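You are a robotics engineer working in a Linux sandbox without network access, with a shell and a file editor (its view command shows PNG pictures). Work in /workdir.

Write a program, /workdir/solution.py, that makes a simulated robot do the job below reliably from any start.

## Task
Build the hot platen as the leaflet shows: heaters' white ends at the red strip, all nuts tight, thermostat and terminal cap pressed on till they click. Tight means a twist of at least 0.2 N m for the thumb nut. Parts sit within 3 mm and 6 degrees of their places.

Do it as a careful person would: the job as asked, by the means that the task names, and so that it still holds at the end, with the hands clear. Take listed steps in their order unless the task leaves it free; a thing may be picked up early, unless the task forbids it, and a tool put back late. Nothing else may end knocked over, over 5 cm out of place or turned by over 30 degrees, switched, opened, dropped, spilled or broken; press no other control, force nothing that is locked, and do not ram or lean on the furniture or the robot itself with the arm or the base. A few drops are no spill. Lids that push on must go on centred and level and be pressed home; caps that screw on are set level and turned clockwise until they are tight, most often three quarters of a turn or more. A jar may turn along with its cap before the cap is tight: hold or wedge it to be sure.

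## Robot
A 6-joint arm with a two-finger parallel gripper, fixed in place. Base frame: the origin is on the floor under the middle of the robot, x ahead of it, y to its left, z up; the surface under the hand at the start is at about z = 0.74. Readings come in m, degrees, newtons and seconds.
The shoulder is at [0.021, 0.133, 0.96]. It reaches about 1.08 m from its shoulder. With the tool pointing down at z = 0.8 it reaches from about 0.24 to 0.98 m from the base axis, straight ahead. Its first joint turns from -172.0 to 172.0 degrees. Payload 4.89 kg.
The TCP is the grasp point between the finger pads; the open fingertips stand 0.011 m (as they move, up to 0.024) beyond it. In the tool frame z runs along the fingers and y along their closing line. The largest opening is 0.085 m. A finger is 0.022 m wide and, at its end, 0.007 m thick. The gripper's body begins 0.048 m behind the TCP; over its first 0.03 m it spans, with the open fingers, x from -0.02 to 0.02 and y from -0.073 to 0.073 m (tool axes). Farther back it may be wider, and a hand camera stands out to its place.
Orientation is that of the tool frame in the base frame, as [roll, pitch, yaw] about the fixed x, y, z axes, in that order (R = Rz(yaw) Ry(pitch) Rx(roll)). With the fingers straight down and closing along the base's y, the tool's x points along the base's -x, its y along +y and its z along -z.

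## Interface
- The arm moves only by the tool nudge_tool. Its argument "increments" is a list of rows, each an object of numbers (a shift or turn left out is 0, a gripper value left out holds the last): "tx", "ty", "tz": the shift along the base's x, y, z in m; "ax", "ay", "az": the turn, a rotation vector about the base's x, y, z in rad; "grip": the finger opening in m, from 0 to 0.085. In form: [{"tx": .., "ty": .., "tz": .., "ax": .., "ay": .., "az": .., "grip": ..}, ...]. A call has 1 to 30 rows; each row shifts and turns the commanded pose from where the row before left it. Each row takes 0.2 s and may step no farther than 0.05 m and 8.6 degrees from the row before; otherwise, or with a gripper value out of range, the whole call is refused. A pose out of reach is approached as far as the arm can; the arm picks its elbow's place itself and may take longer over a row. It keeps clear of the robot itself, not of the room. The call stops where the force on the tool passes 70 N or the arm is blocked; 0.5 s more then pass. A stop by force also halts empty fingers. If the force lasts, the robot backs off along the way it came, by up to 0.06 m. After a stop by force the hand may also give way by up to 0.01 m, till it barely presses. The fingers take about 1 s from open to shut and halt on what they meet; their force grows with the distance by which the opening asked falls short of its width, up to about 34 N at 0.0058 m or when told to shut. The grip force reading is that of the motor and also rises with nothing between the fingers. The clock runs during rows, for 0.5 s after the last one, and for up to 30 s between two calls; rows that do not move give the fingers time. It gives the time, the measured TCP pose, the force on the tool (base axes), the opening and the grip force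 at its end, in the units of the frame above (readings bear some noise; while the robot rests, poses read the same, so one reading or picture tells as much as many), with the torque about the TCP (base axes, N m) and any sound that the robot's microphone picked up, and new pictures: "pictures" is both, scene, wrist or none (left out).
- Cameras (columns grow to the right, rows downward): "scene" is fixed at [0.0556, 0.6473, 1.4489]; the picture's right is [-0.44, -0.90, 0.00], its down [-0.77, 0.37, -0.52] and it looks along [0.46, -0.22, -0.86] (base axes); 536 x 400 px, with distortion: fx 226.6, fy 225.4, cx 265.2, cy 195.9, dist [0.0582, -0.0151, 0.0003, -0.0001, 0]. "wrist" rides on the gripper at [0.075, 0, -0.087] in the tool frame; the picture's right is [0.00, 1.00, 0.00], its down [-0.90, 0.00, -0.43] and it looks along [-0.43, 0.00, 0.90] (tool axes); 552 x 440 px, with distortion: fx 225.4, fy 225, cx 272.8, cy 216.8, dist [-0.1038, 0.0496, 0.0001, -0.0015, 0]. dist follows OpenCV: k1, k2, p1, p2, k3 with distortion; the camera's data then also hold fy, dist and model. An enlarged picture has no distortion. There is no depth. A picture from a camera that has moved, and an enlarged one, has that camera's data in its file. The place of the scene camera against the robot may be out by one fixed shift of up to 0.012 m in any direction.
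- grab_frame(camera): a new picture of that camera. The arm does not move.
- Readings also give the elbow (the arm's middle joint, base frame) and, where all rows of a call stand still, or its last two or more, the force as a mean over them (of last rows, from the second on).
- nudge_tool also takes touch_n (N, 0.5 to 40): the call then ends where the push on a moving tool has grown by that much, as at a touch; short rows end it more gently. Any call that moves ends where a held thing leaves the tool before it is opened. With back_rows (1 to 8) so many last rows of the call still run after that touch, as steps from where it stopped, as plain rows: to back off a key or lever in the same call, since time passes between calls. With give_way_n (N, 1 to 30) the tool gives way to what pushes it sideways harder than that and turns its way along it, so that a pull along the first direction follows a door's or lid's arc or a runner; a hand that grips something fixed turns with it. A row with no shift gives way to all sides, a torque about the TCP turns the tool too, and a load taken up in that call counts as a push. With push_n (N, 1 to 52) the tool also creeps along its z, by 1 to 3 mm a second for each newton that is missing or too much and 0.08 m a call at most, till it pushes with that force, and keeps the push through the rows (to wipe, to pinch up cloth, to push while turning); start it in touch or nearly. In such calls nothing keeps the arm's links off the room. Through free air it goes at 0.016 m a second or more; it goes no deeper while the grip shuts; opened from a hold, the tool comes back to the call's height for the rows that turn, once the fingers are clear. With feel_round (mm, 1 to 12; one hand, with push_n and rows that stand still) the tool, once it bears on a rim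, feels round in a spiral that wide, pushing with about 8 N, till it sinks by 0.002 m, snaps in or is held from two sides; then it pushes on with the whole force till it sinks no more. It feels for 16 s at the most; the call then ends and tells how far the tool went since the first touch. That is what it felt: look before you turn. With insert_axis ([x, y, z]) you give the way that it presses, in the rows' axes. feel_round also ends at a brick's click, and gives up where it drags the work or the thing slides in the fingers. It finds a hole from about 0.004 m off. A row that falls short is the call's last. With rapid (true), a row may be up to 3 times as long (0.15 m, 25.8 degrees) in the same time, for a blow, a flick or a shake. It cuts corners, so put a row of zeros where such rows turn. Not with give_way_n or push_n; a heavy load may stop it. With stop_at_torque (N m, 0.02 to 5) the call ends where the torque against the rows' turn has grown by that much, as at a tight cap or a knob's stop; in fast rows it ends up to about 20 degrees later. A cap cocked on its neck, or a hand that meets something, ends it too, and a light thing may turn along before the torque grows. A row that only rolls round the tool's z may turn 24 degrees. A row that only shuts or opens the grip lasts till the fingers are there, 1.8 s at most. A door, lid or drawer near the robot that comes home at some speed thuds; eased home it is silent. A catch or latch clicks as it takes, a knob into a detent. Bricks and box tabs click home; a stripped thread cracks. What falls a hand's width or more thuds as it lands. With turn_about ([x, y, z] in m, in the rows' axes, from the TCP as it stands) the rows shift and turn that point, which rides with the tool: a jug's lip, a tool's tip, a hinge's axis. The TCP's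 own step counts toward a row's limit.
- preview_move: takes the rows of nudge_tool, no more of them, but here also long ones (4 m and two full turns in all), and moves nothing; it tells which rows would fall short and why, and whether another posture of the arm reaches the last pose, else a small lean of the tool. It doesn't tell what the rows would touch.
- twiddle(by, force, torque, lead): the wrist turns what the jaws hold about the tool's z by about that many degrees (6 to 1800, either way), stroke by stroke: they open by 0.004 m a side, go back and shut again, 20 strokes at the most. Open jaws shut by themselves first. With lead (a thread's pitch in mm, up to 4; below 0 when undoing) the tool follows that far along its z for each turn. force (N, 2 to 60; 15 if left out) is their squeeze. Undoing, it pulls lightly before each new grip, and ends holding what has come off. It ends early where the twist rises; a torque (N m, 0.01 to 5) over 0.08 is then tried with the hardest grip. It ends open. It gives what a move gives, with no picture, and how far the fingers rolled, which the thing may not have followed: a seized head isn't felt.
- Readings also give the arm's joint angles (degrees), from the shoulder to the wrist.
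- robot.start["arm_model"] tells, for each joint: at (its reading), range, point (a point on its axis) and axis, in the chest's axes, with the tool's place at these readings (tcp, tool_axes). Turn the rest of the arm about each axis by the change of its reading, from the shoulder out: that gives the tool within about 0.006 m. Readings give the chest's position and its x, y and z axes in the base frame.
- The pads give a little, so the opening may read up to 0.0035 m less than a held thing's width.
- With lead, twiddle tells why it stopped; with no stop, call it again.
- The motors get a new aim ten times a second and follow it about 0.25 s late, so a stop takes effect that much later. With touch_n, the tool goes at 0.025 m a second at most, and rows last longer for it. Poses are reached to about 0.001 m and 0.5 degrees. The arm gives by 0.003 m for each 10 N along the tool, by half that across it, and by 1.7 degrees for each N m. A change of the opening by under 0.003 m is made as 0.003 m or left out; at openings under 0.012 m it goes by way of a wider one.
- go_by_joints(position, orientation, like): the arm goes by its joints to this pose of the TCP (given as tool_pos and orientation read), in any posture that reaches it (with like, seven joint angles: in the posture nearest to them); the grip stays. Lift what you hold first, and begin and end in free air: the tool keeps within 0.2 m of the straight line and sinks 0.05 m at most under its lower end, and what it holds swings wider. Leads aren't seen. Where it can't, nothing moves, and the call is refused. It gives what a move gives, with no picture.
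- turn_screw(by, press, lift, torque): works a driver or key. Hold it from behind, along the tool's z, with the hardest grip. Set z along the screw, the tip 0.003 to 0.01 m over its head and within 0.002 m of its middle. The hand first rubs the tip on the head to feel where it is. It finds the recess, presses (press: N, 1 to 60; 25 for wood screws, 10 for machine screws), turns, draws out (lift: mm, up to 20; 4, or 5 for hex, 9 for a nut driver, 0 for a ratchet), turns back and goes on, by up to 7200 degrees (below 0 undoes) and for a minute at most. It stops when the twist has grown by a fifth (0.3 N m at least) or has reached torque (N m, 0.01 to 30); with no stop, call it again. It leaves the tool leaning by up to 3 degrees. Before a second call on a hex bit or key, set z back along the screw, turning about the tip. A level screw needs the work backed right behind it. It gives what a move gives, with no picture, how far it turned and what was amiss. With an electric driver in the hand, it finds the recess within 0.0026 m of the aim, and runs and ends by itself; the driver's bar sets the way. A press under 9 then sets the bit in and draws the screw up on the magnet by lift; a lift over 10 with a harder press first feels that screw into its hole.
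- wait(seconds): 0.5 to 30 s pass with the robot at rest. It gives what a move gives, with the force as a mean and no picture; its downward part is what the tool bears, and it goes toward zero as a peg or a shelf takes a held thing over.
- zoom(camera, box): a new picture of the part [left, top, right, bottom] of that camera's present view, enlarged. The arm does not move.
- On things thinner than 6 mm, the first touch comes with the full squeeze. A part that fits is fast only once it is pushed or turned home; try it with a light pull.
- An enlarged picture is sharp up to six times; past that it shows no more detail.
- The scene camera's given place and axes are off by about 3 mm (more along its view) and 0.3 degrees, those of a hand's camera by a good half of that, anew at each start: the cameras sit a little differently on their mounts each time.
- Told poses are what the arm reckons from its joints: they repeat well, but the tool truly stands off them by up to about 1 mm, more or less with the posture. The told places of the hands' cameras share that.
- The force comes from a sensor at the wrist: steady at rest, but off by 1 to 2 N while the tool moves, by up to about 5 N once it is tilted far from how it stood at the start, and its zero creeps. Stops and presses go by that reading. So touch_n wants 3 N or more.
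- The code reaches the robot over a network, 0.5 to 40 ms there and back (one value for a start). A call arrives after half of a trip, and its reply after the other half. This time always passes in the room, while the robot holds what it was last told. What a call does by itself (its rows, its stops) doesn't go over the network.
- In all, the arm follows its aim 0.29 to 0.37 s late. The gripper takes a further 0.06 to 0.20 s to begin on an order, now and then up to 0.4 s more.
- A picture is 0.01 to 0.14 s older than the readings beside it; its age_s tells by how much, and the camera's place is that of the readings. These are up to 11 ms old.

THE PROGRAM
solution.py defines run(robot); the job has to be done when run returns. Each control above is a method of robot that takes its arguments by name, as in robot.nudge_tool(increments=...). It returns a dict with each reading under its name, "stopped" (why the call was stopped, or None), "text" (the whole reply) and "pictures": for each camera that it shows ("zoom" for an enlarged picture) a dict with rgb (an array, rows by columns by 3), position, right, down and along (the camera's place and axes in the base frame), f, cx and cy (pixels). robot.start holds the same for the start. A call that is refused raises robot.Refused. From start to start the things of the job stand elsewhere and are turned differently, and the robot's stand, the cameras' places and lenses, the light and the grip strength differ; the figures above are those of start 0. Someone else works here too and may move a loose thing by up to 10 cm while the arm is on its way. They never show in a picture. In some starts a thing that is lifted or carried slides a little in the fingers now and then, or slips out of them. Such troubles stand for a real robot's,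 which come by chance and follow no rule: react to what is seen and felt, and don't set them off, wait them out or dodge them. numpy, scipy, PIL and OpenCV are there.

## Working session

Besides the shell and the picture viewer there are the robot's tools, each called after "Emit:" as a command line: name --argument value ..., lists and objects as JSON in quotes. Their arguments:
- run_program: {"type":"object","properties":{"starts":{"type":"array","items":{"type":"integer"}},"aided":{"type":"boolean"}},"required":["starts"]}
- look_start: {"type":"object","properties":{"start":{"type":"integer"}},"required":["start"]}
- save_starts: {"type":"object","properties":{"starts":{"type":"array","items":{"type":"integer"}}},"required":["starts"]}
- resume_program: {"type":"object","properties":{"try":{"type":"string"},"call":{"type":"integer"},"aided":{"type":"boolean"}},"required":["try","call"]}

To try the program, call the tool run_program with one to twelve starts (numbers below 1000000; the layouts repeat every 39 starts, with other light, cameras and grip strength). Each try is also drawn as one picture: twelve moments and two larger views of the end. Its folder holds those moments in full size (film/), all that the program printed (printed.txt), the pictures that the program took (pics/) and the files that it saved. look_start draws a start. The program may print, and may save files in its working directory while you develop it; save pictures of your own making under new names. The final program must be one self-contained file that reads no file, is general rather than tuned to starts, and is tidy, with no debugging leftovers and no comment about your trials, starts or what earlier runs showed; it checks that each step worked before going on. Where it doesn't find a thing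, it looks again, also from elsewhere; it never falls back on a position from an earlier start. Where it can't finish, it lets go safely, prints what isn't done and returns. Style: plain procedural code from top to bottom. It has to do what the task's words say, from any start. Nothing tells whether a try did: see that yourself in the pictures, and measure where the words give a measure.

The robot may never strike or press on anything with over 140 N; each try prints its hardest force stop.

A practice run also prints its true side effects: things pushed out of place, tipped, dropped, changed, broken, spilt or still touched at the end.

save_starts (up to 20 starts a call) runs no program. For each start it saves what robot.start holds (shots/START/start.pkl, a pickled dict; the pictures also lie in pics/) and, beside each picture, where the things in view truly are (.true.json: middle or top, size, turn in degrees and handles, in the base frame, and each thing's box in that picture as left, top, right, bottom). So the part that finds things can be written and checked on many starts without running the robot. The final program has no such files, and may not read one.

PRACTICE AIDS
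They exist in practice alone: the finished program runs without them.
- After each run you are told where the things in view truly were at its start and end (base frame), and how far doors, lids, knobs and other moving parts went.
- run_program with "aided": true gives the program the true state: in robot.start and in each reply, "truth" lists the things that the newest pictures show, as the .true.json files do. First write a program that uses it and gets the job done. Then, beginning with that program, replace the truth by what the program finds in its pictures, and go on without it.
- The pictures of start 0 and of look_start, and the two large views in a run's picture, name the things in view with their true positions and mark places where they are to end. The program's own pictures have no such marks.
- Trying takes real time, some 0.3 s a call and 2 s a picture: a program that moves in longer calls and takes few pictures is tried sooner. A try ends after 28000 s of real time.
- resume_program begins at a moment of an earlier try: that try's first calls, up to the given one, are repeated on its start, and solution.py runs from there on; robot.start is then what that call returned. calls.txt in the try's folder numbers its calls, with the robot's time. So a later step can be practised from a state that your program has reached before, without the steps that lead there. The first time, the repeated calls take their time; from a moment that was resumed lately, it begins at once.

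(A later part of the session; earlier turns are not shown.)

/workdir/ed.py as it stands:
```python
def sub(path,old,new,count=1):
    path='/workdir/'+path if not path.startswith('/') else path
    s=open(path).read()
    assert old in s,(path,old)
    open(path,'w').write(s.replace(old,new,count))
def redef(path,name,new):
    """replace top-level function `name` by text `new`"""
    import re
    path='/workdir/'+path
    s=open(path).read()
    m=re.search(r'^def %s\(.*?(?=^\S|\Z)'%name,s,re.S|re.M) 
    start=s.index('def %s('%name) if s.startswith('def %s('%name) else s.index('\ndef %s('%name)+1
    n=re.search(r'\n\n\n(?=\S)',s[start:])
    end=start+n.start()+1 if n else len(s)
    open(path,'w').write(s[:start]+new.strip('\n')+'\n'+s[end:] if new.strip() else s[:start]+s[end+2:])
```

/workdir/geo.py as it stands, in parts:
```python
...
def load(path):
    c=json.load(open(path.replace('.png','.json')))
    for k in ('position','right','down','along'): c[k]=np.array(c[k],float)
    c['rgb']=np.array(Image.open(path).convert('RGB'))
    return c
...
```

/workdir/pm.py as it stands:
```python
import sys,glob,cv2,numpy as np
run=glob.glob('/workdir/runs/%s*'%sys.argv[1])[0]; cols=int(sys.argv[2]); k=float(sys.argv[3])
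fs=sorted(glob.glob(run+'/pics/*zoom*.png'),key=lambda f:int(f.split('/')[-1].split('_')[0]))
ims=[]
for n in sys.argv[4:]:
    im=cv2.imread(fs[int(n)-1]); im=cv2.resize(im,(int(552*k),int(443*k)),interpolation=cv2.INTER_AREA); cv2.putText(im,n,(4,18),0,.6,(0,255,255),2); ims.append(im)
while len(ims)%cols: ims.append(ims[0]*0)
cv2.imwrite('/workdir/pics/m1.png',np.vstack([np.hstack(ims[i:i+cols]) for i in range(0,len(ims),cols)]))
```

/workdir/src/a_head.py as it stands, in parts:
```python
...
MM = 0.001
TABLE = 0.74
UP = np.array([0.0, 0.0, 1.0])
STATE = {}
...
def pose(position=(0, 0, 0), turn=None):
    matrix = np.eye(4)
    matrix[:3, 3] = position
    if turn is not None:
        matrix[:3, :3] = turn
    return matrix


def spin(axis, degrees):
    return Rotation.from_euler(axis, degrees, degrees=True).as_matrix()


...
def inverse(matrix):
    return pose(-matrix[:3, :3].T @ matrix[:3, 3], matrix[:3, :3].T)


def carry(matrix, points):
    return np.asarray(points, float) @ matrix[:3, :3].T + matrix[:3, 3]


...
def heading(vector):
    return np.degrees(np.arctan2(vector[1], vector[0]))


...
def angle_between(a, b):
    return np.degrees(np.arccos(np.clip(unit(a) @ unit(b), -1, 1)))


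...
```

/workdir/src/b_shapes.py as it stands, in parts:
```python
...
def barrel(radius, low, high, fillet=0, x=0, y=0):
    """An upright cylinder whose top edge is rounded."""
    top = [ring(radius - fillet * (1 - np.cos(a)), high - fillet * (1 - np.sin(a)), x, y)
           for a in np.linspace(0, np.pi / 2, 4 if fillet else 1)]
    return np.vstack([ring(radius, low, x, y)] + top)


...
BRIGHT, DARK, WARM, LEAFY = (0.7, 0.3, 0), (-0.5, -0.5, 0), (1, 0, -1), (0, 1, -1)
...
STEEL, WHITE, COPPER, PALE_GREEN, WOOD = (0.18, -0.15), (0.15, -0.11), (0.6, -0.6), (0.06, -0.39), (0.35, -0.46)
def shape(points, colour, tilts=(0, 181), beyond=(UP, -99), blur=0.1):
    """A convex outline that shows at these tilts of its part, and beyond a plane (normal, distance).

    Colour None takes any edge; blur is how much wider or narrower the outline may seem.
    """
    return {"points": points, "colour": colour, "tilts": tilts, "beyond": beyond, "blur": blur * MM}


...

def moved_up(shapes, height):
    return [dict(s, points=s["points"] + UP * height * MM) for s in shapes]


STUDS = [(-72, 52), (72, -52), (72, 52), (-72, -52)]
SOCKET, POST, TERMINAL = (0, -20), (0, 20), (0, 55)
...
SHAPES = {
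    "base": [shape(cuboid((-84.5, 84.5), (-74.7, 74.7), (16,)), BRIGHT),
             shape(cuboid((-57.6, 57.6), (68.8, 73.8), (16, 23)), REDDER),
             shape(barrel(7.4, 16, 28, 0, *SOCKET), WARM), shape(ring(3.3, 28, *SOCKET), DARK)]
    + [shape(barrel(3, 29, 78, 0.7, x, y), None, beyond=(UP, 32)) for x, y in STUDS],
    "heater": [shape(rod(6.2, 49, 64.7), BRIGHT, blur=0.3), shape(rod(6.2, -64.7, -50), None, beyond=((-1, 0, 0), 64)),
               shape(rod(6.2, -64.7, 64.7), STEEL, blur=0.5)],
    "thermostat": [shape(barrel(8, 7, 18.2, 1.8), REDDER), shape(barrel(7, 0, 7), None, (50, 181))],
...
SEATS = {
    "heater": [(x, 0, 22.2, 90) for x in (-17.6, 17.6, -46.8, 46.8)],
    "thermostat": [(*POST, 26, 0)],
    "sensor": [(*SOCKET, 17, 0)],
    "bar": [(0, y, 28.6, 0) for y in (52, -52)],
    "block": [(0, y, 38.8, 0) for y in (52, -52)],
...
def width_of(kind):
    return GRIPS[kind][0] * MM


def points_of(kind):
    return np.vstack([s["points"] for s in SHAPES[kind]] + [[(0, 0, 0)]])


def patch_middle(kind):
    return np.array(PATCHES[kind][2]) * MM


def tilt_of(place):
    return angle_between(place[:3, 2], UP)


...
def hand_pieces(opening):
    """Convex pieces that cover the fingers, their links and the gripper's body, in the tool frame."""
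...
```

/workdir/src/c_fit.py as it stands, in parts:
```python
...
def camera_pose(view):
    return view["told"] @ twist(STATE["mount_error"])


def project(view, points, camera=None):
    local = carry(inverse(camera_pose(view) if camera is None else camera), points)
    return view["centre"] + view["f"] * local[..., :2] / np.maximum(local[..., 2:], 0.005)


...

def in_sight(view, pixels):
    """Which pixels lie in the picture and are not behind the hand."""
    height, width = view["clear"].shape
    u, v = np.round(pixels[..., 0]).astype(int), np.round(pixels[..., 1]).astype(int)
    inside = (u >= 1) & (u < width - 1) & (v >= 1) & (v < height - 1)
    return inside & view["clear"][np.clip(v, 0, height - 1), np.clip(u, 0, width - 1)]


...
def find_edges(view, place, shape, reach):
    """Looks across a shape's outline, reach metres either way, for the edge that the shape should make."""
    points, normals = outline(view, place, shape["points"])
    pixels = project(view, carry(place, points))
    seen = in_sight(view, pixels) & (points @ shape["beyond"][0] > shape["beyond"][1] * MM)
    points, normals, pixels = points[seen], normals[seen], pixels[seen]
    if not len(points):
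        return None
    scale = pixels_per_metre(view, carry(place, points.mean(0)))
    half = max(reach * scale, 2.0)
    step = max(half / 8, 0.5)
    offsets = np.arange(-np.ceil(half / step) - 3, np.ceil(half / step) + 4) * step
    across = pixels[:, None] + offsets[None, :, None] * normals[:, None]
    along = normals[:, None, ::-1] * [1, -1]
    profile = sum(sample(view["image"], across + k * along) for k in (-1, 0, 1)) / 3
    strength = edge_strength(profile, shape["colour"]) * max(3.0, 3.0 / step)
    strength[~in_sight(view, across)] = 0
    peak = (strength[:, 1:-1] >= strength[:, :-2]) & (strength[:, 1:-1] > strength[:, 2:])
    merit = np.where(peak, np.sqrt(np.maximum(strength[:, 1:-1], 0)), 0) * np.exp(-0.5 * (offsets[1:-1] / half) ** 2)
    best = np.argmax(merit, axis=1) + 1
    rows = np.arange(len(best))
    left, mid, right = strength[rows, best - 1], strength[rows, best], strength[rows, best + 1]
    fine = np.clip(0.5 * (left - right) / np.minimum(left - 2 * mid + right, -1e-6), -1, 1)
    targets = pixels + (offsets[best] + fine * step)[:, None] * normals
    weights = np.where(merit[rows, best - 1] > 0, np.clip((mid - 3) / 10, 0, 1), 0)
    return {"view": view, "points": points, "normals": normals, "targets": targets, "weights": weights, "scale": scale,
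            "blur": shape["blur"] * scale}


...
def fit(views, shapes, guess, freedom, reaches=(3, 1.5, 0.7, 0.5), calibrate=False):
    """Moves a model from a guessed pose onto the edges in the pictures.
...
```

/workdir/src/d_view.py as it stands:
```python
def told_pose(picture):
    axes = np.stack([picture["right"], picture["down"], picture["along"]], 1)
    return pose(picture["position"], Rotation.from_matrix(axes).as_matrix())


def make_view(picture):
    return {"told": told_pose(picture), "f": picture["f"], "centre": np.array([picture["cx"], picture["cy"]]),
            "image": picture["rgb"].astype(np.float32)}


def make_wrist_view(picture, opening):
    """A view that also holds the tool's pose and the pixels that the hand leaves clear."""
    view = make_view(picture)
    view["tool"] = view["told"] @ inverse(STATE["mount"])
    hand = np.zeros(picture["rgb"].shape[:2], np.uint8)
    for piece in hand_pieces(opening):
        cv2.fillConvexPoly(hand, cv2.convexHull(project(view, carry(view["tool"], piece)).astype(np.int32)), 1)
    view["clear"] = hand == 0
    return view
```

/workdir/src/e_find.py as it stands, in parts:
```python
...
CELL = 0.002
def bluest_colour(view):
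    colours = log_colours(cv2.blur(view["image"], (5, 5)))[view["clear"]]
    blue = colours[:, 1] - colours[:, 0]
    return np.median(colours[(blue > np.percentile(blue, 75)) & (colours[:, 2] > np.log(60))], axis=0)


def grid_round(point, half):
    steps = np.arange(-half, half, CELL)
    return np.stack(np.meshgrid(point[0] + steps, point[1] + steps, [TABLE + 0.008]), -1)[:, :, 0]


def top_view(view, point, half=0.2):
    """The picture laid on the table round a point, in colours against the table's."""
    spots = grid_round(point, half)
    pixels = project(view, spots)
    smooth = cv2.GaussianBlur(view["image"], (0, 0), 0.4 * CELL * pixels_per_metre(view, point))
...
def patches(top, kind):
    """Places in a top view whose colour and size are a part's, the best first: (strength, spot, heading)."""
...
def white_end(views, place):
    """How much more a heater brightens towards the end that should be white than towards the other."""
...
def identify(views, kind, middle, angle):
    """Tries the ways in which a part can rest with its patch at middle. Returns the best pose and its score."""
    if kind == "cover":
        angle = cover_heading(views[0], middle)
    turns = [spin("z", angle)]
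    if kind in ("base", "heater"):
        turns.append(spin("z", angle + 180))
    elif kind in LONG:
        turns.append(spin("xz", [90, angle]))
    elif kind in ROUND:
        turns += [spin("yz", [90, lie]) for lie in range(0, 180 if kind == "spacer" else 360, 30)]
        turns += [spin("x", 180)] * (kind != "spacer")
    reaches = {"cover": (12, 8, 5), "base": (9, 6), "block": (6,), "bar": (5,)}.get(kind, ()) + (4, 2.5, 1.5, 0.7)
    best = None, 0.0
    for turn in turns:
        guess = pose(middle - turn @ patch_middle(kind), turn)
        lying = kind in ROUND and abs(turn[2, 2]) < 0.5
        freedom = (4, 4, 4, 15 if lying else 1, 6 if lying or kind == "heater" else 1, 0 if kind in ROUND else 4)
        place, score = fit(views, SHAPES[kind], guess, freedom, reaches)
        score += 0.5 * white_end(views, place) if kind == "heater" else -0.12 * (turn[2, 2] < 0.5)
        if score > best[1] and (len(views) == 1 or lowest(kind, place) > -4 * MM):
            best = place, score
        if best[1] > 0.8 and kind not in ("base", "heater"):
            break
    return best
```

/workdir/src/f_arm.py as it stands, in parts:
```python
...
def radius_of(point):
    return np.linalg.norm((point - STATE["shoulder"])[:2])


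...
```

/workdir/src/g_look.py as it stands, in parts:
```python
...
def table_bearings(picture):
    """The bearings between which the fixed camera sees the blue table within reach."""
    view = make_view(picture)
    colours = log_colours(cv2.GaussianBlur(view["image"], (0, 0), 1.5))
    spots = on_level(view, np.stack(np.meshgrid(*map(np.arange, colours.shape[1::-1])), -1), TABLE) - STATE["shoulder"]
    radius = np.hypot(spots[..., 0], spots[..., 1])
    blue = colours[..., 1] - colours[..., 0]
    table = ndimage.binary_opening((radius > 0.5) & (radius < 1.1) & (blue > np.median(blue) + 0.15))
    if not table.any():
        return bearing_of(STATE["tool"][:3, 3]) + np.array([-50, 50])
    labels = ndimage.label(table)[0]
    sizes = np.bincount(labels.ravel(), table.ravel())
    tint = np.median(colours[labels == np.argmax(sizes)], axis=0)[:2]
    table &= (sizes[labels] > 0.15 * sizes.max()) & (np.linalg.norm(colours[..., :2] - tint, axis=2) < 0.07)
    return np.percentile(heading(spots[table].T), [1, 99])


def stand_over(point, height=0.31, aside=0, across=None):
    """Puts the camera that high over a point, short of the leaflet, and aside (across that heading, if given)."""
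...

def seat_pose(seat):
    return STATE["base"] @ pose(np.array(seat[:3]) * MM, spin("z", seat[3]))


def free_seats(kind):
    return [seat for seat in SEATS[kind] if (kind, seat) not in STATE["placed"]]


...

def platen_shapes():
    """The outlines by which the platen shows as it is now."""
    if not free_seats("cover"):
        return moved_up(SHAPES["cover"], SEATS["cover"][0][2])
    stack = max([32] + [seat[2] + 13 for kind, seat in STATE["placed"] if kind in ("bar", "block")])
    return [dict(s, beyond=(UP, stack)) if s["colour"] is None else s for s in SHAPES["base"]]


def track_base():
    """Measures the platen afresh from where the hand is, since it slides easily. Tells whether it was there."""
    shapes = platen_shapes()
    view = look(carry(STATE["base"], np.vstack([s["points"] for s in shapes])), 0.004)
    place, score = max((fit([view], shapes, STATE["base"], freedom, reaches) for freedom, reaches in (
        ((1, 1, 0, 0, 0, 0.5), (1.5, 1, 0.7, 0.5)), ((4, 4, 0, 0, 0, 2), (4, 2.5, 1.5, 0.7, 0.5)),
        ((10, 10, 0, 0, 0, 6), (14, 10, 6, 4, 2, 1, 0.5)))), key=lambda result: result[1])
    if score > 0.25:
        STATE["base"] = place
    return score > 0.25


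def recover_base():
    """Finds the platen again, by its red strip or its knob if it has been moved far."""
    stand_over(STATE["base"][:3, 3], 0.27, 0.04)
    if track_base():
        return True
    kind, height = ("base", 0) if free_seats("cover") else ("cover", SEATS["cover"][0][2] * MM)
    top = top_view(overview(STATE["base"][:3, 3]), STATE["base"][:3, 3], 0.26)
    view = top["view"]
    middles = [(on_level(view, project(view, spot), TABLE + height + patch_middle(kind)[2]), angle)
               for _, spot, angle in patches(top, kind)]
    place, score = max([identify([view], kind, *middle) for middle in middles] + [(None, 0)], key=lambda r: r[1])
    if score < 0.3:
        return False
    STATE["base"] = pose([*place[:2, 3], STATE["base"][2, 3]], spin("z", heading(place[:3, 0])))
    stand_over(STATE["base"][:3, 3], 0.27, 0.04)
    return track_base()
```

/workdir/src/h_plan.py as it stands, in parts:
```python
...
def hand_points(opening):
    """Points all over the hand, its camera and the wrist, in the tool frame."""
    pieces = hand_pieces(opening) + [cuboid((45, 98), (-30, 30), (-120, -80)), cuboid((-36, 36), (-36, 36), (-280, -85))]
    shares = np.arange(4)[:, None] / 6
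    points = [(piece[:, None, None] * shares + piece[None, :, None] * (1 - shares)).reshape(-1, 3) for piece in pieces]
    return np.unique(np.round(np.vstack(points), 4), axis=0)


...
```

View /workdir/pics/m1.png

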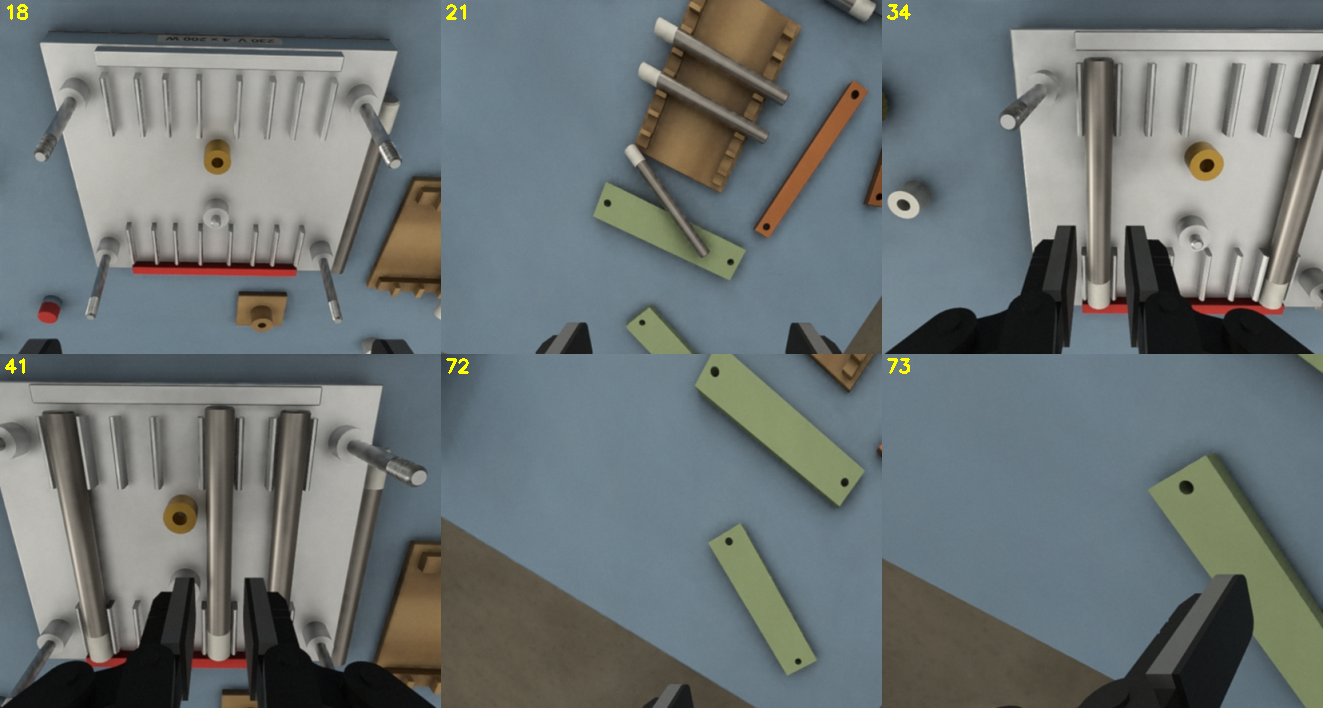

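```bash
cd /workdir && python pm.py 017_start2 3 0.8 79 80 81 82 83 && tail -30 runs/017_start2/calls.txt | cut -c1-260 | tail -16; grep -n "p8[0-3]" runs/017_start2/log.txt | cut -c1-170
```

```text
183 244.1 s nudge_tool
184 244.1 s zoom
185 246.4 s nudge_tool
186 246.4 s zoom
187 249.0 s nudge_tool
188 249.0 s zoom
189 255.9 s nudge_tool
190 258.1 s nudge_tool
191 260.4 s nudge_tool
192 261.7 s nudge_tool
193 263.4 s nudge_tool
194 265.7 s nudge_tool
195 265.7 s zoom
196 268.0 s nudge_tool
197 268.0 s zoom
198 270.4 s nudge_tool
230:   246 c186 p80     drift [-0.49 -0.25 -0.17] [-0.11  0.18  0.04]
231:   246 c186 p80  identify ([ 478.2 563.5 746.1 -0. -0. -135.2],0.785)
232:   246 c186 p80  identify ([ 478.4 563.8 748.4 0.  2.1 -135.2],0.603)
233:   246 c186 p80 inspect  -> ([ 478.2 563.5 746.1 -0. -0. -135.2],({},{})) 
234:   246 c186 p80     vs truth [ 0.2 -1.5  0.1] tilt 8 0.0
235:   246 c186 p80 > add_part heater
236:   246 c186 p80  plan_grasp  -> (inf,None) 
237:   249 c188 p81      drift [-0.41 -0.04  0.09] [-0.06  0.09  0.  ]
238:   249 c188 p81  resting_places  -> ([628.2 653.5 746.2 0. 0. 143.4],[628.2 653.5 746.2 0. 0. -36.6]) 
239:   249 c188 p81  plan_grasp  -> (inf,None) 
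240:   260 c191 p81     . nudge_tool {'touch_n': 6} [-82.3  32.8 -13.2] F [-0.4, 0.3, 0.1]  0.0   stopped in row 9: the force on the tool changed by as much as was asked;
241:   263 c193 p81  shove  -> None 
242:   263 c193 p81 add_part  -> None 
243:   263 c193 p81 > inspect heater [478 564 746]
244:   266 c195 p82  sightings ({}) heater -> (([496 583 752],44),([660 706 752],136),([587 449 762],52),([465 461 772],132)) 
245:   268 c197 p83  identify ([ 495.4 581.1 744.7 0.  0.2 -135.2],0.832)
246:   268 c197 p83  identify ([ 495.3 580.9 745.4 0.  1. -135.2],0.8)
247:   268 c197 p83 inspect  -> ([ 495.4 581.1 744.7 0.  0.2 -135.2],({},{})) 
248:   268 c197 p83     vs truth [-0.6 -0.9 -1.3] tilt 0 0.2
249:   270 c198 p83 END 3
```

View /workdir/pics/m1.png

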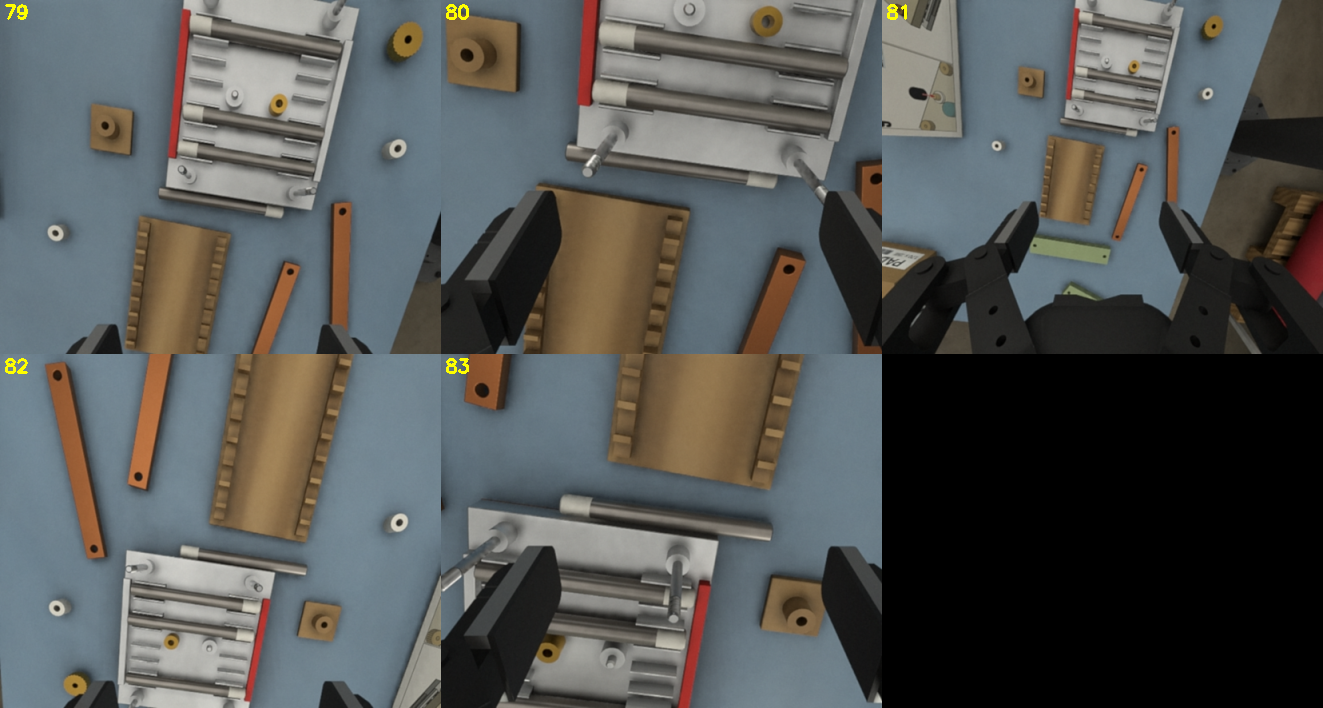

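```bash
cd /workdir && cat > cs.py <<'E'
"""offline replay of saved cases with the current src"""
import glob,json,pickle,numpy as np,cv2
from PIL import Image
exec(''.join(open(f).read() for f in sorted(glob.glob('/workdir/src/*.py'))))
np.set_printoptions(suppress=True,linewidth=220,precision=2)
def rundir(r): return glob.glob('/workdir/runs/%s*'%r)[0]
def picfiles(r): return sorted(glob.glob(rundir(r)+'/pics/*zoom*.png'),key=lambda f:int(f.split('/')[-1].split('_')[0]))
def cases(r): return pickle.load(open(rundir(r)+'/cases.pkl','rb'))
def restore(c):
    STATE.update(mount=c['mount'],mount_error=c['mount_error'],table_tint=c['tint'],placed=list(c['placed']),base=c['base'],tool=c['tool'],opening=c['opening'],load=c.get('load',np.zeros((0,3))),shoulder=c.get('shoulder',np.array([.06,0,.96])),failed=[],leads=[],rejected=[])
    STATE.setdefault('hands',{k:hand_points(width_of(k)+6*MM) for k in SEATS})
def getview(r,n,opening=None):
    f=picfiles(r)[n-1]; c=json.load(open(f.replace('.png','.json'))); c['rgb']=np.array(Image.open(f).convert('RGB'))
    return make_wrist_view(c,STATE['opening'] if opening is None else opening)
def uselook(v):
    global look
    def look(*a): STATE['tool']=v['tool']; return v
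def show(P): return np.round(np.r_[P[:3,3]*1e3,Rotation.from_matrix(P[:3,:3]).as_euler('xyz',degrees=True)],1)
def draw(view,items,k=1):
    im=cv2.resize(np.clip(view['image'],0,255).astype(np.uint8)[:,:,::-1],None,fx=k,fy=k,interpolation=cv2.INTER_CUBIC).copy()
    for shapes,place in items:
        for s in shapes:
            e=find_edges(view,place,s,.0005) if s['tilts'][0]<=tilt_of(place)<s['tilts'][1] else None
            if e:
                for u,w in zip(project(view,carry(place,e['points'])),e['weights']): cv2.circle(im,tuple(int(x) for x in ((u+.5)*k-.5)*16),16,(255,0,255) if w>.3 else (0,255,255),-1,cv2.LINE_AA,4)
    return im
def grid(ims,cols,k=1,out='/workdir/pics/m1.png'):
    h=max(i.shape[0] for i in ims);w=max(i.shape[1] for i in ims)
    ims=[cv2.copyMakeBorder(i,0,h-i.shape[0],0,w-i.shape[1],cv2.BORDER_CONSTANT) for i in ims]
    while len(ims)%cols: ims.append(ims[0]*0)
    M=np.vstack([np.hstack(ims[i:i+cols]) for i in range(0,len(ims),cols)])
    cv2.imwrite(out,cv2.resize(M,None,fx=k,fy=k,interpolation=cv2.INTER_AREA))
E
cat > t1.py <<'E'
exec(open('cs.py').read())
for r in ('017_start0','017_start1','017_start2'):
    for c in cases(r):
        if c['args'][0]!='heater' or not c['truth']: continue
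        restore(c); n=c['name']; res=c['result']
        P={'inspect':lambda:res,'refit':lambda:res[0],'measure_held':lambda:getview(r,c['pic'])['tool']@res,'offset_in_seat':lambda:(STATE.update(base=c['base_after']) or seat_pose(c['args'][1]))@res}[n]()
        d=(P[:3,3]-c['truth']['centre'])*1e3
        v=getview(r,c['pic']); fw=np.sign(P[:3,0]@v['tool'][:3,0])
        print(r[-1],c['pic'],n[:7],'along(white) %.1f z %.1f'%(d@P[:3,0],d[2]),'white ahead' if fw>0 else 'white behind',c['truth']['centre'][2], show(res) if n[0]=='o' else '')
E
python t1.py
```

```text
0 22 inspect along(white) -0.3 z -0.9 white behind 0.75 
0 23 refit along(white) 1.4 z -2.8 white behind 0.75 
0 24 measure along(white) 0.4 z -1.1 white behind 0.801 
0 27 offset_ along(white) 0.8 z -1.2 white behind 0.762 [ 0.1  1.4 -0.9 -0.   0.7 -0.1]
0 29 inspect along(white) -0.8 z -1.3 white behind 0.758 
0 30 refit along(white) 0.4 z -2.2 white behind 0.758 
0 31 measure along(white) 0.9 z -2.6 white behind 0.802 
0 34 offset_ along(white) -0.8 z -0.1 white behind 0.762 [-2.3 -0.8  0.2  0.  -0.3 -0. ]
0 36 inspect along(white) 0.4 z -0.3 white behind 0.758 
0 37 refit along(white) 1.1 z -1.6 white behind 0.758 
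0 39 inspect along(white) -0.0 z 0.2 white behind 0.758 
0 41 refit along(white) 0.1 z -1.2 white behind 0.758 
0 42 measure along(white) -0.1 z -1.8 white behind 0.788 
0 44 inspect along(white) 0.2 z 0.0 white behind 0.746 
0 45 refit along(white) 0.4 z -0.3 white behind 0.746 
0 46 measure along(white) 0.4 z -0.5 white behind 0.8 
0 49 offset_ along(white) -0.6 z -0.7 white behind 0.762 [-0.2 -0.1 -0.3 -0.   0.3 -0. ]
0 51 inspect along(white) -0.3 z 0.2 white behind 0.758 
0 52 refit along(white) -0.2 z -1.5 white behind 0.758 
0 53 measure along(white) -0.9 z -1.1 white behind 0.801 
0 56 offset_ along(white) -1.3 z -0.3 white behind 0.762 [ 0.2 -0.2  0.   0.   0.   0.2]
1 22 inspect along(white) -0.2 z 1.1 white behind 0.75 
1 24 refit along(white) 0.2 z 0.5 white ahead 0.75 
1 25 measure along(white) 0.1 z 0.9 white ahead 0.78 
1 27 inspect along(white) -0.2 z 1.3 white ahead 0.746 
1 28 refit along(white) 0.3 z -0.0 white behind 0.746 
1 29 measure along(white) 0.8 z 0.0 white behind 0.8 
1 32 offset_ along(white) -1.1 z 1.1 white behind 0.762 [-2.2  1.1  0.4 -0.  -0.6  0. ]
1 34 inspect along(white) 0.8 z 1.1 white ahead 0.758 
1 35 refit along(white) 0.9 z -0.2 white behind 0.758 
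1 37 inspect along(white) 0.7 z 1.0 white behind 0.758 
1 38 refit along(white) 1.2 z -0.7 white behind 0.758 
1 39 measure along(white) 1.1 z -1.2 white behind 0.802 
1 42 offset_ along(white) 1.7 z -0.2 white behind 0.762 [ 0.5 -0.7 -0.8 -0.   0.8 -0.1]
1 44 inspect along(white) 0.8 z 1.0 white ahead 0.758 
1 45 refit along(white) 1.0 z -0.2 white behind 0.758 
1 47 inspect along(white) 0.0 z 0.1 white behind 0.758 
1 49 refit along(white) -0.2 z 0.1 white behind 0.758 
1 50 measure along(white) -0.2 z -0.4 white behind 0.789 
1 52 inspect along(white) -0.2 z 0.6 white behind 0.746 
1 53 refit along(white) 0.6 z -0.5 white behind 0.746 
1 54 measure along(white) 1.3 z -0.1 white behind 0.801 
1 57 inspect along(white) 0.2 z 0.3 white behind 0.746 
1 58 refit along(white) 0.2 z 0.3 white ahead 0.746 
1 59 measure along(white) 1.3 z 0.6 white ahead 0.801 
1 62 inspect along(white) 0.4 z 1.2 white ahead 0.746 
1 65 inspect along(white) 0.3 z 0.2 white behind 0.746 
1 66 refit along(white) 1.0 z -0.9 white behind 0.746 
1 67 measure along(white) 0.8 z -0.3 white behind 0.801 
1 70 offset_ along(white) 1.9 z -0.3 white behind 0.762 [-0.  -0.  -0.9  0.   0.8  0. ]
1 72 inspect along(white) 0.9 z 0.5 white ahead 0.758 
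1 74 refit along(white) 1.0 z -0.5 white behind 0.758 
1 75 measure along(white) 1.1 z -0.7 white behind 0.788 
1 77 inspect along(white) -0.5 z 0.3 white behind 0.746 
1 78 refit along(white) 0.4 z -0.5 white behind 0.746 
1 80 inspect along(white) 0.2 z 0.5 white behind 0.746 
1 81 refit along(white) 0.4 z 0.7 white ahead 0.746 
1 82 measure along(white) 0.6 z 1.0 white ahead 0.8 
1 85 inspect along(white) 0.1 z 1.2 white ahead 0.746 
1 86 refit along(white) 0.4 z 0.9 white ahead 0.746 
1 87 measure along(white) 0.4 z 0.5 white ahead 0.8 
1 90 offset_ along(white) 0.8 z 1.1 white ahead 0.762 [ 0.8  0.5  0.4 -0.   0.3 -0.2]
2 22 inspect along(white) 0.3 z -1.8 white ahead 0.757 
2 23 refit along(white) -0.4 z -1.6 white behind 0.757 
2 24 measure along(white) -0.8 z -2.4 white behind 0.8 
2 27 offset_ along(white) -1.0 z -0.7 white behind 0.762 [-0.3  1.6 -0.   0.   0.   0. ]
2 29 inspect along(white) -0.6 z -0.3 white ahead 0.758 
2 30 refit along(white) -0.6 z -1.0 white behind 0.758 
2 31 measure along(white) -1.3 z -1.4 white behind 0.801 
2 34 offset_ along(white) -1.1 z -1.0 white behind 0.762 [ 0.6  0.3 -0.4  0.  -0.  -0.2]
2 36 inspect along(white) -0.2 z -0.3 white ahead 0.758 
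2 37 refit along(white) -0.2 z -1.2 white behind 0.758 
2 38 measure along(white) -0.5 z -1.8 white behind 0.801 
2 41 offset_ along(white) -0.3 z -1.3 white behind 0.762 [ 0.1  0.2 -0.6  0.   0.6  0.2]
2 80 inspect along(white) 0.9 z 0.1 white behind 0.746 
2 83 inspect along(white) 1.1 z -1.3 white ahead 0.746 
```

```bash
cd /workdir && cat > t2.py <<'E'
exec(open('cs.py').read())
ims=[]
for r,pics in (('017_start0',(31,34,56)),('017_start1',(32,59,70,90)),('017_start2',(31,))):
    for c in cases(r):
        if c['pic'] not in pics or c['name']=='aim_at': continue
        restore(c); n=c['name']; res=c['result']; v=getview(r,c['pic'])
        P={'measure_held':lambda:v['tool']@res,'offset_in_seat':lambda:(STATE.update(base=c['base_after']) or seat_pose(c['args'][1]))@res}[n]()
        im=draw(v,[(SHAPES['heater'],P)],4)
        for e in (60,-60):
            u=(project(v,carry(P,[e*MM,0,0]))*4).astype(int); im2=cv2.copyMakeBorder(im,300,300,300,300,0)
            t=im2[u[1]+300-130:u[1]+300+130,u[0]+300-150:u[0]+300+150].copy(); cv2.putText(t,r[-1]+':%d'%c['pic'],(4,18),0,.6,(0,255,255),2); ims.append(t)
grid(ims,4)
E
python t2.py
```

```text
(no output)
```

View /workdir/pics/m1.png

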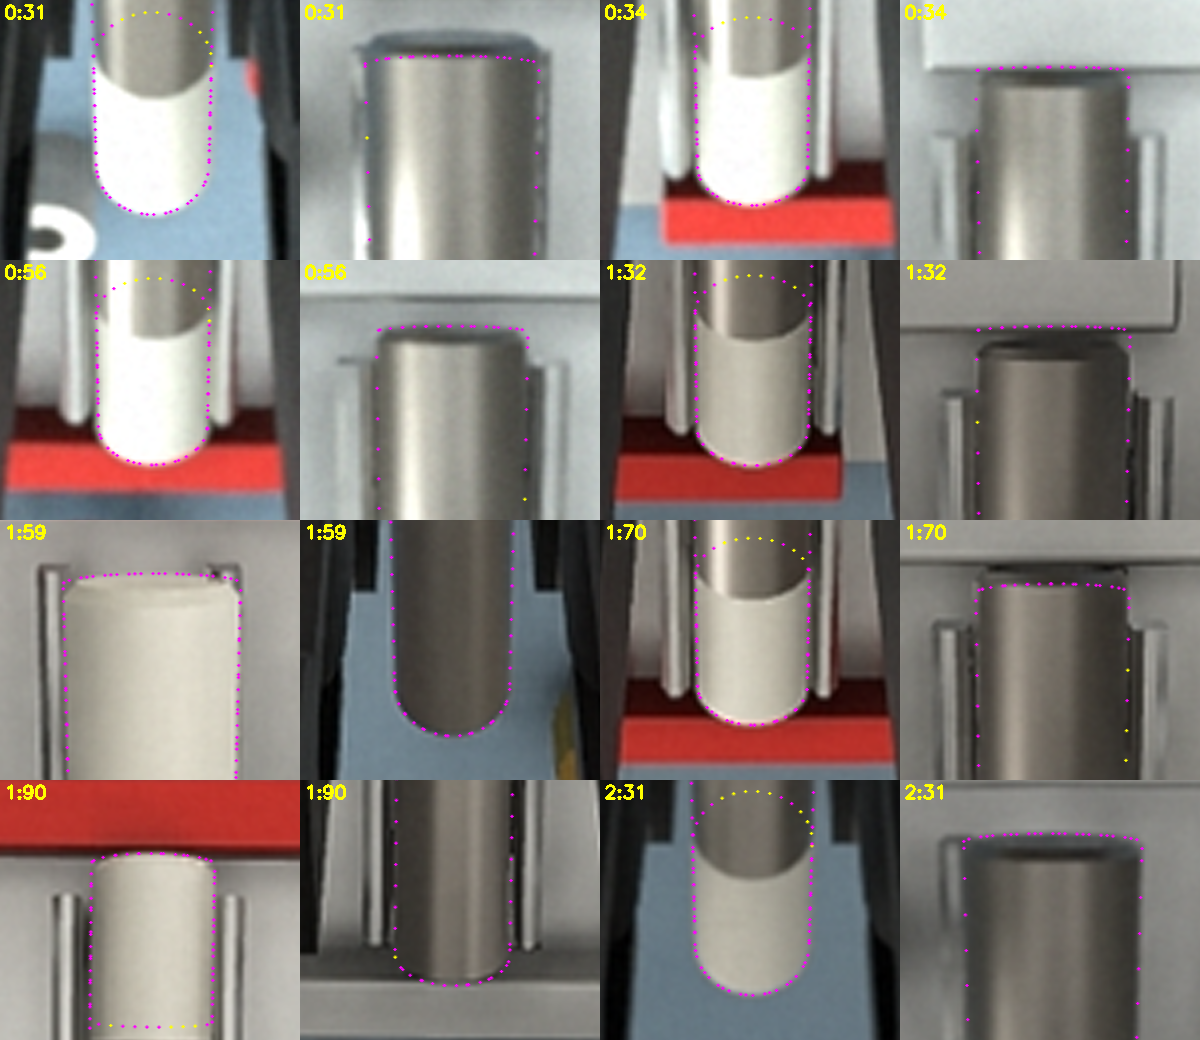

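```bash
cd /workdir && cat > t3.py <<'E'
exec(open('cs.py').read())
def rod2(r,a,b,f=0): return barrel(r,a,b,f)@spin("y",90).T
F={'ring':shape(rod2(6.2,49,49.01),None,beyond=(UP,2.5)),'white':shape(rod2(6.2,49,65,1),BRIGHT,beyond=((1,0,0),64.2)),'steel':shape(rod2(6.2,49,65,1)*[-1,1,1],None,beyond=((-1,0,0),64.2))}
out={k:[] for k in F}
for r in ('017_start0','017_start1','017_start2'):
    for c in cases(r):
        if c['args'][0]!='heater' or not c['truth'] or c['name']=='aim_at': continue
        restore(c); n=c['name']; res=c['result']; v=getview(r,c['pic'])
        P={'inspect':lambda:res,'refit':lambda:res[0],'measure_held':lambda:v['tool']@res,'offset_in_seat':lambda:(STATE.update(base=c['base_after']) or seat_pose(c['args'][1]))@res}[n]()
        P=pose(c['truth']['centre'],P[:3,:3]); 
        for k,s in F.items():
            s=dict(s,blur=0)
            Q,sc=fit([v],[s],P,(5,1,0,0,0,0),(2,1.5,1,.5))
            e=find_edges(v,P,s,.001)
            if e and e['weights'].mean()>.5: out[k].append(((inverse(P)@Q)[0,3]*1e3, np.sign((camera_pose(v)[:3,3]-P[:3,3])@P[:3,0]),n[0]))
for k,o in out.items():
    for sgn in (1,-1):
        a=np.array([x[0] for x in o if x[1]==sgn]); print(k,sgn,len(a),'median %.2f sd %.2f'%(np.median(a),a.std()))
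E
python t3.py
```

```text
ring 1 19 median -1.41 sd 0.77
ring -1 49 median -1.39 sd 1.36
white 1 22 median 0.27 sd 0.46
white -1 54 median -0.13 sd 1.12
steel 1 21 median -0.00 sd 0.64
steel -1 54 median 0.17 sd 0.65
```

```bash
cd /workdir && sed -i 's/rod2(6.2,49,49.01)/rod2(6.2,47,47.01)/' t3.py && python t3.py | head -2
```

```text
ring 1 22 median 0.23 sd 0.48
ring -1 54 median -0.41 sd 1.17
```

```bash
cd /workdir && cp -r src src_v1 && cat > p1.py <<'E'
from ed import *
# ---- shapes
redef('src/b_shapes.py','rod','''
def rod(start, end, fillet=1):
    """A length of a heater, along x."""
    return barrel(6.2, start, end, fillet) @ spin("y", 90).T
''')
sub('src/b_shapes.py','''    "heater": [shape(rod(6.2, 49, 64.7), BRIGHT, blur=0.3), shape(rod(6.2, -64.7, -50), None, beyond=((-1, 0, 0), 64)),
               shape(rod(6.2, -64.7, 64.7), STEEL, blur=0.5)],''','''    "heater": [shape(rod(47, 65), BRIGHT, beyond=((1, 0, 0), 47.5), blur=0.3),
               shape(rod(47, 47, 0), None, beyond=(UP, 2.5)), shape(rod(-64.7, 64.7, 0), STEEL, blur=0.5),
               shape(-rod(47, 65), None, beyond=((-1, 0, 0), 64), blur=0.5)],''')
sub('src/b_shapes.py','''def moved_up(shapes, height):
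    return [dict(s, points=s["points"] + UP * height * MM) for s in shapes]


''','')
# ---- roof
redef('src/c_fit.py','in_sight','''
def in_sight(view, pixels, heights=TABLE):
    """Which pixels lie in the picture and show what is at these heights, with nothing known in front of it."""
    height, width = view["roof"].shape
    u, v = np.round(pixels[..., 0]).astype(int), np.round(pixels[..., 1]).astype(int)
    inside = (u >= 1) & (u < width - 1) & (v >= 1) & (v < height - 1)
    return inside & (view["roof"][np.clip(v, 0, height - 1), np.clip(u, 0, width - 1)] < heights)


def hide_behind(view, solids):
    """The view with all that lies lower than these convex solids hidden where they show."""
    roof = view["roof"].copy()
    for solid in sorted(solids, key=lambda points: points[:, 2].max()):
        hull = cv2.convexHull(np.int32(project(view, solid) + 0.5))
        cv2.fillConvexPoly(roof, hull, solid[:, 2].max() - MM)
        cv2.polylines(roof, [hull], True, solid[:, 2].max() - MM, 3)
    return dict(view, roof=np.maximum(roof, view["roof"]))
''')
sub('src/c_fit.py','''    seen = in_sight(view, pixels) & (points @ shape["beyond"][0] > shape["beyond"][1] * MM)
    points, normals, pixels = points[seen], normals[seen], pixels[seen]
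''','''    heights = carry(place, points)[:, 2]
    seen = in_sight(view, pixels, heights) & (points @ shape["beyond"][0] > shape["beyond"][1] * MM)
    points, normals, pixels, heights = points[seen], normals[seen], pixels[seen], heights[seen]
''')
sub('src/c_fit.py','strength[~in_sight(view, across)] = 0','strength[~in_sight(view, across, heights[:, None])] = 0')
redef('src/d_view.py','make_view','''
def make_view(picture):
    return {"told": told_pose(picture), "f": picture["f"], "centre": np.array([picture["cx"], picture["cy"]]),
            "image": picture["rgb"].astype(np.float32), "roof": np.zeros(picture["rgb"].shape[:2], np.float32)}
''')
redef('src/d_view.py','make_wrist_view','''
def make_wrist_view(picture, opening):
    """A view that also holds the tool's pose and knows where the hand is in the way."""
    view = make_view(picture)
    view["tool"] = view["told"] @ inverse(STATE["mount"])
    for piece in hand_pieces(opening):
        cv2.fillConvexPoly(view["roof"], cv2.convexHull(np.int32(project(view, carry(view["tool"], piece)))), np.inf)
    return view
''')
sub('src/e_find.py','[view["clear"]]','[view["roof"] == 0]')
sub('src/e_find.py','score += 0.5 * white_end(views, place) if kind == "heater" else -0.12 * (turn[2, 2] < 0.5)','score += white_end(views, place) - 0.17 if kind == "heater" else -0.12 * (turn[2, 2] < 0.5)')
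# ---- tracking
sub('src/g_look.py','''def seat_pose(seat):
    return STATE["base"] @ pose(np.array(seat[:3]) * MM, spin("z", seat[3]))
''','''def on_base(seat):
    return pose(np.array(seat[:3]) * MM, spin("z", seat[3]))


def seat_pose(seat):
    return STATE["base"] @ on_base(seat)
''')
redef('src/g_look.py','platen_shapes','''
def platen_shapes():
    """The outlines by which the platen shows as it is now."""
    marks = ("thermostat", "sensor") if free_seats("cover") else ("cover",)
    shapes = [dict(s, points=carry(on_base(seat), s["points"]))
              for kind, seat in STATE["placed"] if kind in marks for s in SHAPES[kind]]
    return shapes + SHAPES["base"] * len(free_seats("cover"))


def fit_platen(view, guess):
    """Fits the platen from a guess that may be a little or some way off. Returns its pose and the score."""
    solids = [carry(guess @ on_base(seat), points_of(kind))
              for kind, seat in STATE["placed"] if kind in ("bar", "block", "spacer", "nut")]
    view = hide_behind(view, solids + [carry(view["tool"], STATE["load"])] * (len(STATE["load"]) > 0))
    best = guess, 0.0
    for freedom, reaches in (((1, 1, 0, 0, 0, 0.5), (1.5, 1)), ((4, 4, 0, 0, 0, 2), (4, 2.5, 1.5)),
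                             ((10, 10, 0, 0, 0, 6), (14, 10, 6, 4, 2, 1))):
        if best[1] < 0.75:
            result = fit([view], platen_shapes(), guess, freedom, reaches + (0.7, 0.5))
            best = max(best, result, key=lambda fitted: fitted[1])
    return best
''')
redef('src/g_look.py','track_base','''
def track_base():
    """Measures the platen afresh from where the hand is, since it slides easily. Tells whether it was there."""
    view = look(carry(STATE["base"], np.vstack([s["points"] for s in platen_shapes()])), 0.004)
    place, score = fit_platen(view, STATE["base"])
    if score > 0.4:
        STATE["base"] = place
    return score > 0.4
''')
redef('src/g_look.py','recover_base','''
def recover_base():
    """Finds the platen again wherever it has been moved, by the big part that lies on top or by its red strip."""
    big = [(kind, seat) for kind, seat in STATE["placed"] if kind in ("bar", "block", "cover")]
    kind, last = ([("base", (0, 0, 0, 0))] + big)[-1]
    before = STATE["base"]
    stand_over(before[:3, 3])
    view = look(before[:3, 3], 0.25)
    level = last[2] * MM + patch_middle(kind)[2]
    guesses = [before]
    for _, spot, angle in patches(top_view(view, before[:3, 3], 0.26, level), kind):
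        place = identify([view], kind, spot, angle)[0]
        for seat, turn in product(SEATS.get(kind, [last]), (0, 180) if place is not None else ()):
            guess = place @ pose(turn=spin("z", turn)) @ inverse(on_base(seat))
            if angle_between(guess[:3, 0], before[:3, 0]) < 70:
                guesses.append(pose([*guess[:2, 3], before[2, 3]], spin("z", heading(guess[:3, 0]))))
    place, score = max((fit_platen(view, guess) for guess in guesses), key=lambda result: result[1])
    if score > 0.4:
        STATE["base"] = place
    return score > 0.4
''')
sub('src/e_find.py','''def grid_round(point, half):
    steps = np.arange(-half, half, CELL)
    return np.stack(np.meshgrid(point[0] + steps, point[1] + steps, [TABLE + 0.008]), -1)[:, :, 0]


def top_view(view, point, half=0.2):
    """The picture laid on the table round a point, in colours against the table's."""
    spots = grid_round(point, half)
''','''def top_view(view, point, half=0.2, level=0.008):
    """The picture laid on a plane that high over the table round a point, in colours against the table's."""
    steps = np.arange(-half, half, CELL)
    spots = np.stack(np.meshgrid(point[0] + steps, point[1] + steps, [TABLE + level]), -1)[:, :, 0]
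''')
E
python p1.py && cat > t4.py <<'E'
exec(open('cs.py').read())
import sys,time
ims=[]
for r in ('017_start0','017_start1'):
    C=cases(r); last=None
    for c in C:
        if c['name']=='measure_held':
            if c['args'][0]=='cover': continue
            restore(c); STATE['load']=carry(c['result'],points_of(c['args'][0])); n=c['pic']+1
        elif c['name']=='offset_in_seat':
            restore(c); n=c['p0']
        else: continue
        if c['args'][0] in('heater',) or n>150: continue
        v=getview(r,n); b=STATE['base']
        P,s=fit_platen(v,b)
        bad=max(fit_platen(v,b@pose([x,y,0]))[1] for x,y in ((.04,0),(0,.03),(-.05,.06),(.03,-.04)))
        P2,s2=fit_platen(v,b@pose([.005,-.006,0],spin('z',2)))
        print(r[-1],n,c['args'][0],c['name'][:4],show(inverse(b)@P)[[0,1,5]],'%.2f'%s,'far %.2f'%bad,'off',show(inverse(P)@P2)[[0,1,5]],'%.2f'%s2)
E
python t4.py
```

```text
0 61 thermostat meas [ 0. -0.  0.] 0.84 far 0.35 off [ 0. -0.  0.] 0.84
0 62 thermostat offs [ 0.  0. -0.] 0.81 far 0.38 off [ 0. -0.  0.] 0.81
0 68 sensor meas [ 0.1 -0.  -0.1] 0.82 far 0.38 off [ 0. -0.  0.] 0.82
0 69 sensor offs [0. 0. 0.] 0.80 far 0.37 off [ 0. -0.  0.] 0.80
0 75 bar meas [ 0.   0.3 -0.2] 0.78 far 0.33 off [ 0. -0. -0.] 0.78
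0 76 bar offs [ 0.1  0.  -0.1] 0.68 far 0.29 off [ 0. -0. -0.] 0.68
0 82 bar meas [-0.5 -0.   0.2] 0.80 far 0.36 off [ 0. -0.  0.] 0.75
0 83 bar offs [ 0.  0. -0.] 0.75 far 0.37 off [ 0. -0.  0.] 0.71
0 92 block meas [ 0.8 -0.1 -0.2] 0.70 far 0.38 off [ 0.1  0.  -0.1] 0.70
0 93 block offs [-0. -0. -0.] 0.49 far 0.25 off [-0.  0.  0.] 0.47
0 99 block meas [-0.8 -1.4  0.1] 0.78 far 0.36 off [-0.  -0.2 -0. ] 0.79
0 100 block offs [ 0.  0. -0.] 0.51 far 0.34 off [ 0. -0. -0.] 0.50
0 106 spacer meas [ 0.8  0.4 -0.2] 0.72 far 0.24 off [-0. -0.  0.] 0.72
0 108 spacer offs [ 0.1  0.1 -0.1] 0.69 far 0.25 off [-0. -0.  0.] 0.68
0 114 spacer meas [ 0.2 -0.8  0.1] 0.59 far 0.19 off [ 0.  -0.1 -0. ] 0.57
0 116 spacer offs [-0.   0.1  0. ] 0.60 far 0.17 off [-0. -0.  0.] 0.60
0 122 spacer meas [-0.3  0.3  0.1] 0.70 far 0.33 off [-0.  0.  0.] 0.62
0 124 spacer offs [0. 0. 0.] 0.68 far 0.35 off [0. 0. 0.] 0.63
0 130 spacer meas [-0.   0.3 -0. ] 0.80 far 0.34 off [0. 0. 0.] 0.66
0 133 spacer meas [0.1 0.  0. ] 0.75 far 0.34 off [-0.1  0.   0.1] 0.62
0 136 spacer meas [ 0. -0. -0.] 0.75 far 0.32 off [-0.1  0.   0. ] 0.61
0 138 spacer offs [ 0.1  0.  -0. ] 0.69 far 0.30 off [ 0.  0. -0.] 0.60
0 143 cover offs [ 0.4 -1.1 -0.1] 0.31 far 0.31 off [ 6.4 -2.   1.5] 0.29
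0 149 nut meas [ 0.2 -0.2 -0.1] 0.90 far 0.19 off [ 0. -0. -0.] 0.90
1 95 thermostat meas [ 0.6 -0.6 -0. ] 0.85 far 0.34 off [ 0. -0.  0.] 0.84
1 97 thermostat meas [-0.7 -0.1 -0. ] 0.73 far 0.26 off [-0. -0.  0.] 0.73
1 99 thermostat meas [0.6 0.1 0. ] 0.80 far 0.30 off [ 0.  0. -0.] 0.80
1 100 thermostat offs [0. 0. 0.] 0.77 far 0.32 off [ 0. -0.  0.] 0.77
1 106 sensor meas [ 0.1  0.1 -0. ] 0.86 far 0.38 off [0. 0. 0.] 0.86
1 107 sensor offs [0. 0. 0.] 0.79 far 0.38 off [-0. -0. -0.] 0.79
1 113 bar meas [-0.2 -0.  -0.2] 0.77 far 0.36 off [ 0.  0. -0.] 0.77
1 114 bar offs [ 0.  0. -0.] 0.68 far 0.21 off [ 0. -0. -0.] 0.68
1 120 bar meas [0.3 0.6 0.2] 0.77 far 0.34 off [ 0.2  0.  -0.1] 0.65
1 121 bar offs [ 0.  -0.4  0. ] 0.71 far 0.25 off [0.1 0.5 0.1] 0.62
1 133 block meas [-0.2 -0.3 -0. ] 0.71 far 0.23 off [-0. -0. -0.] 0.70
1 134 block offs [ 0.5 -2.1  0.4] 0.49 far 0.32 off [-0.  0.  0.] 0.49
1 140 block meas [ 0.8 -1.6  0.7] 0.77 far 0.19 off [0.  0.  0.1] 0.75
1 147 block meas [ 0.5 -1.5  0.4] 0.79 far 0.28 off [-0. -0.  0.] 0.80
```

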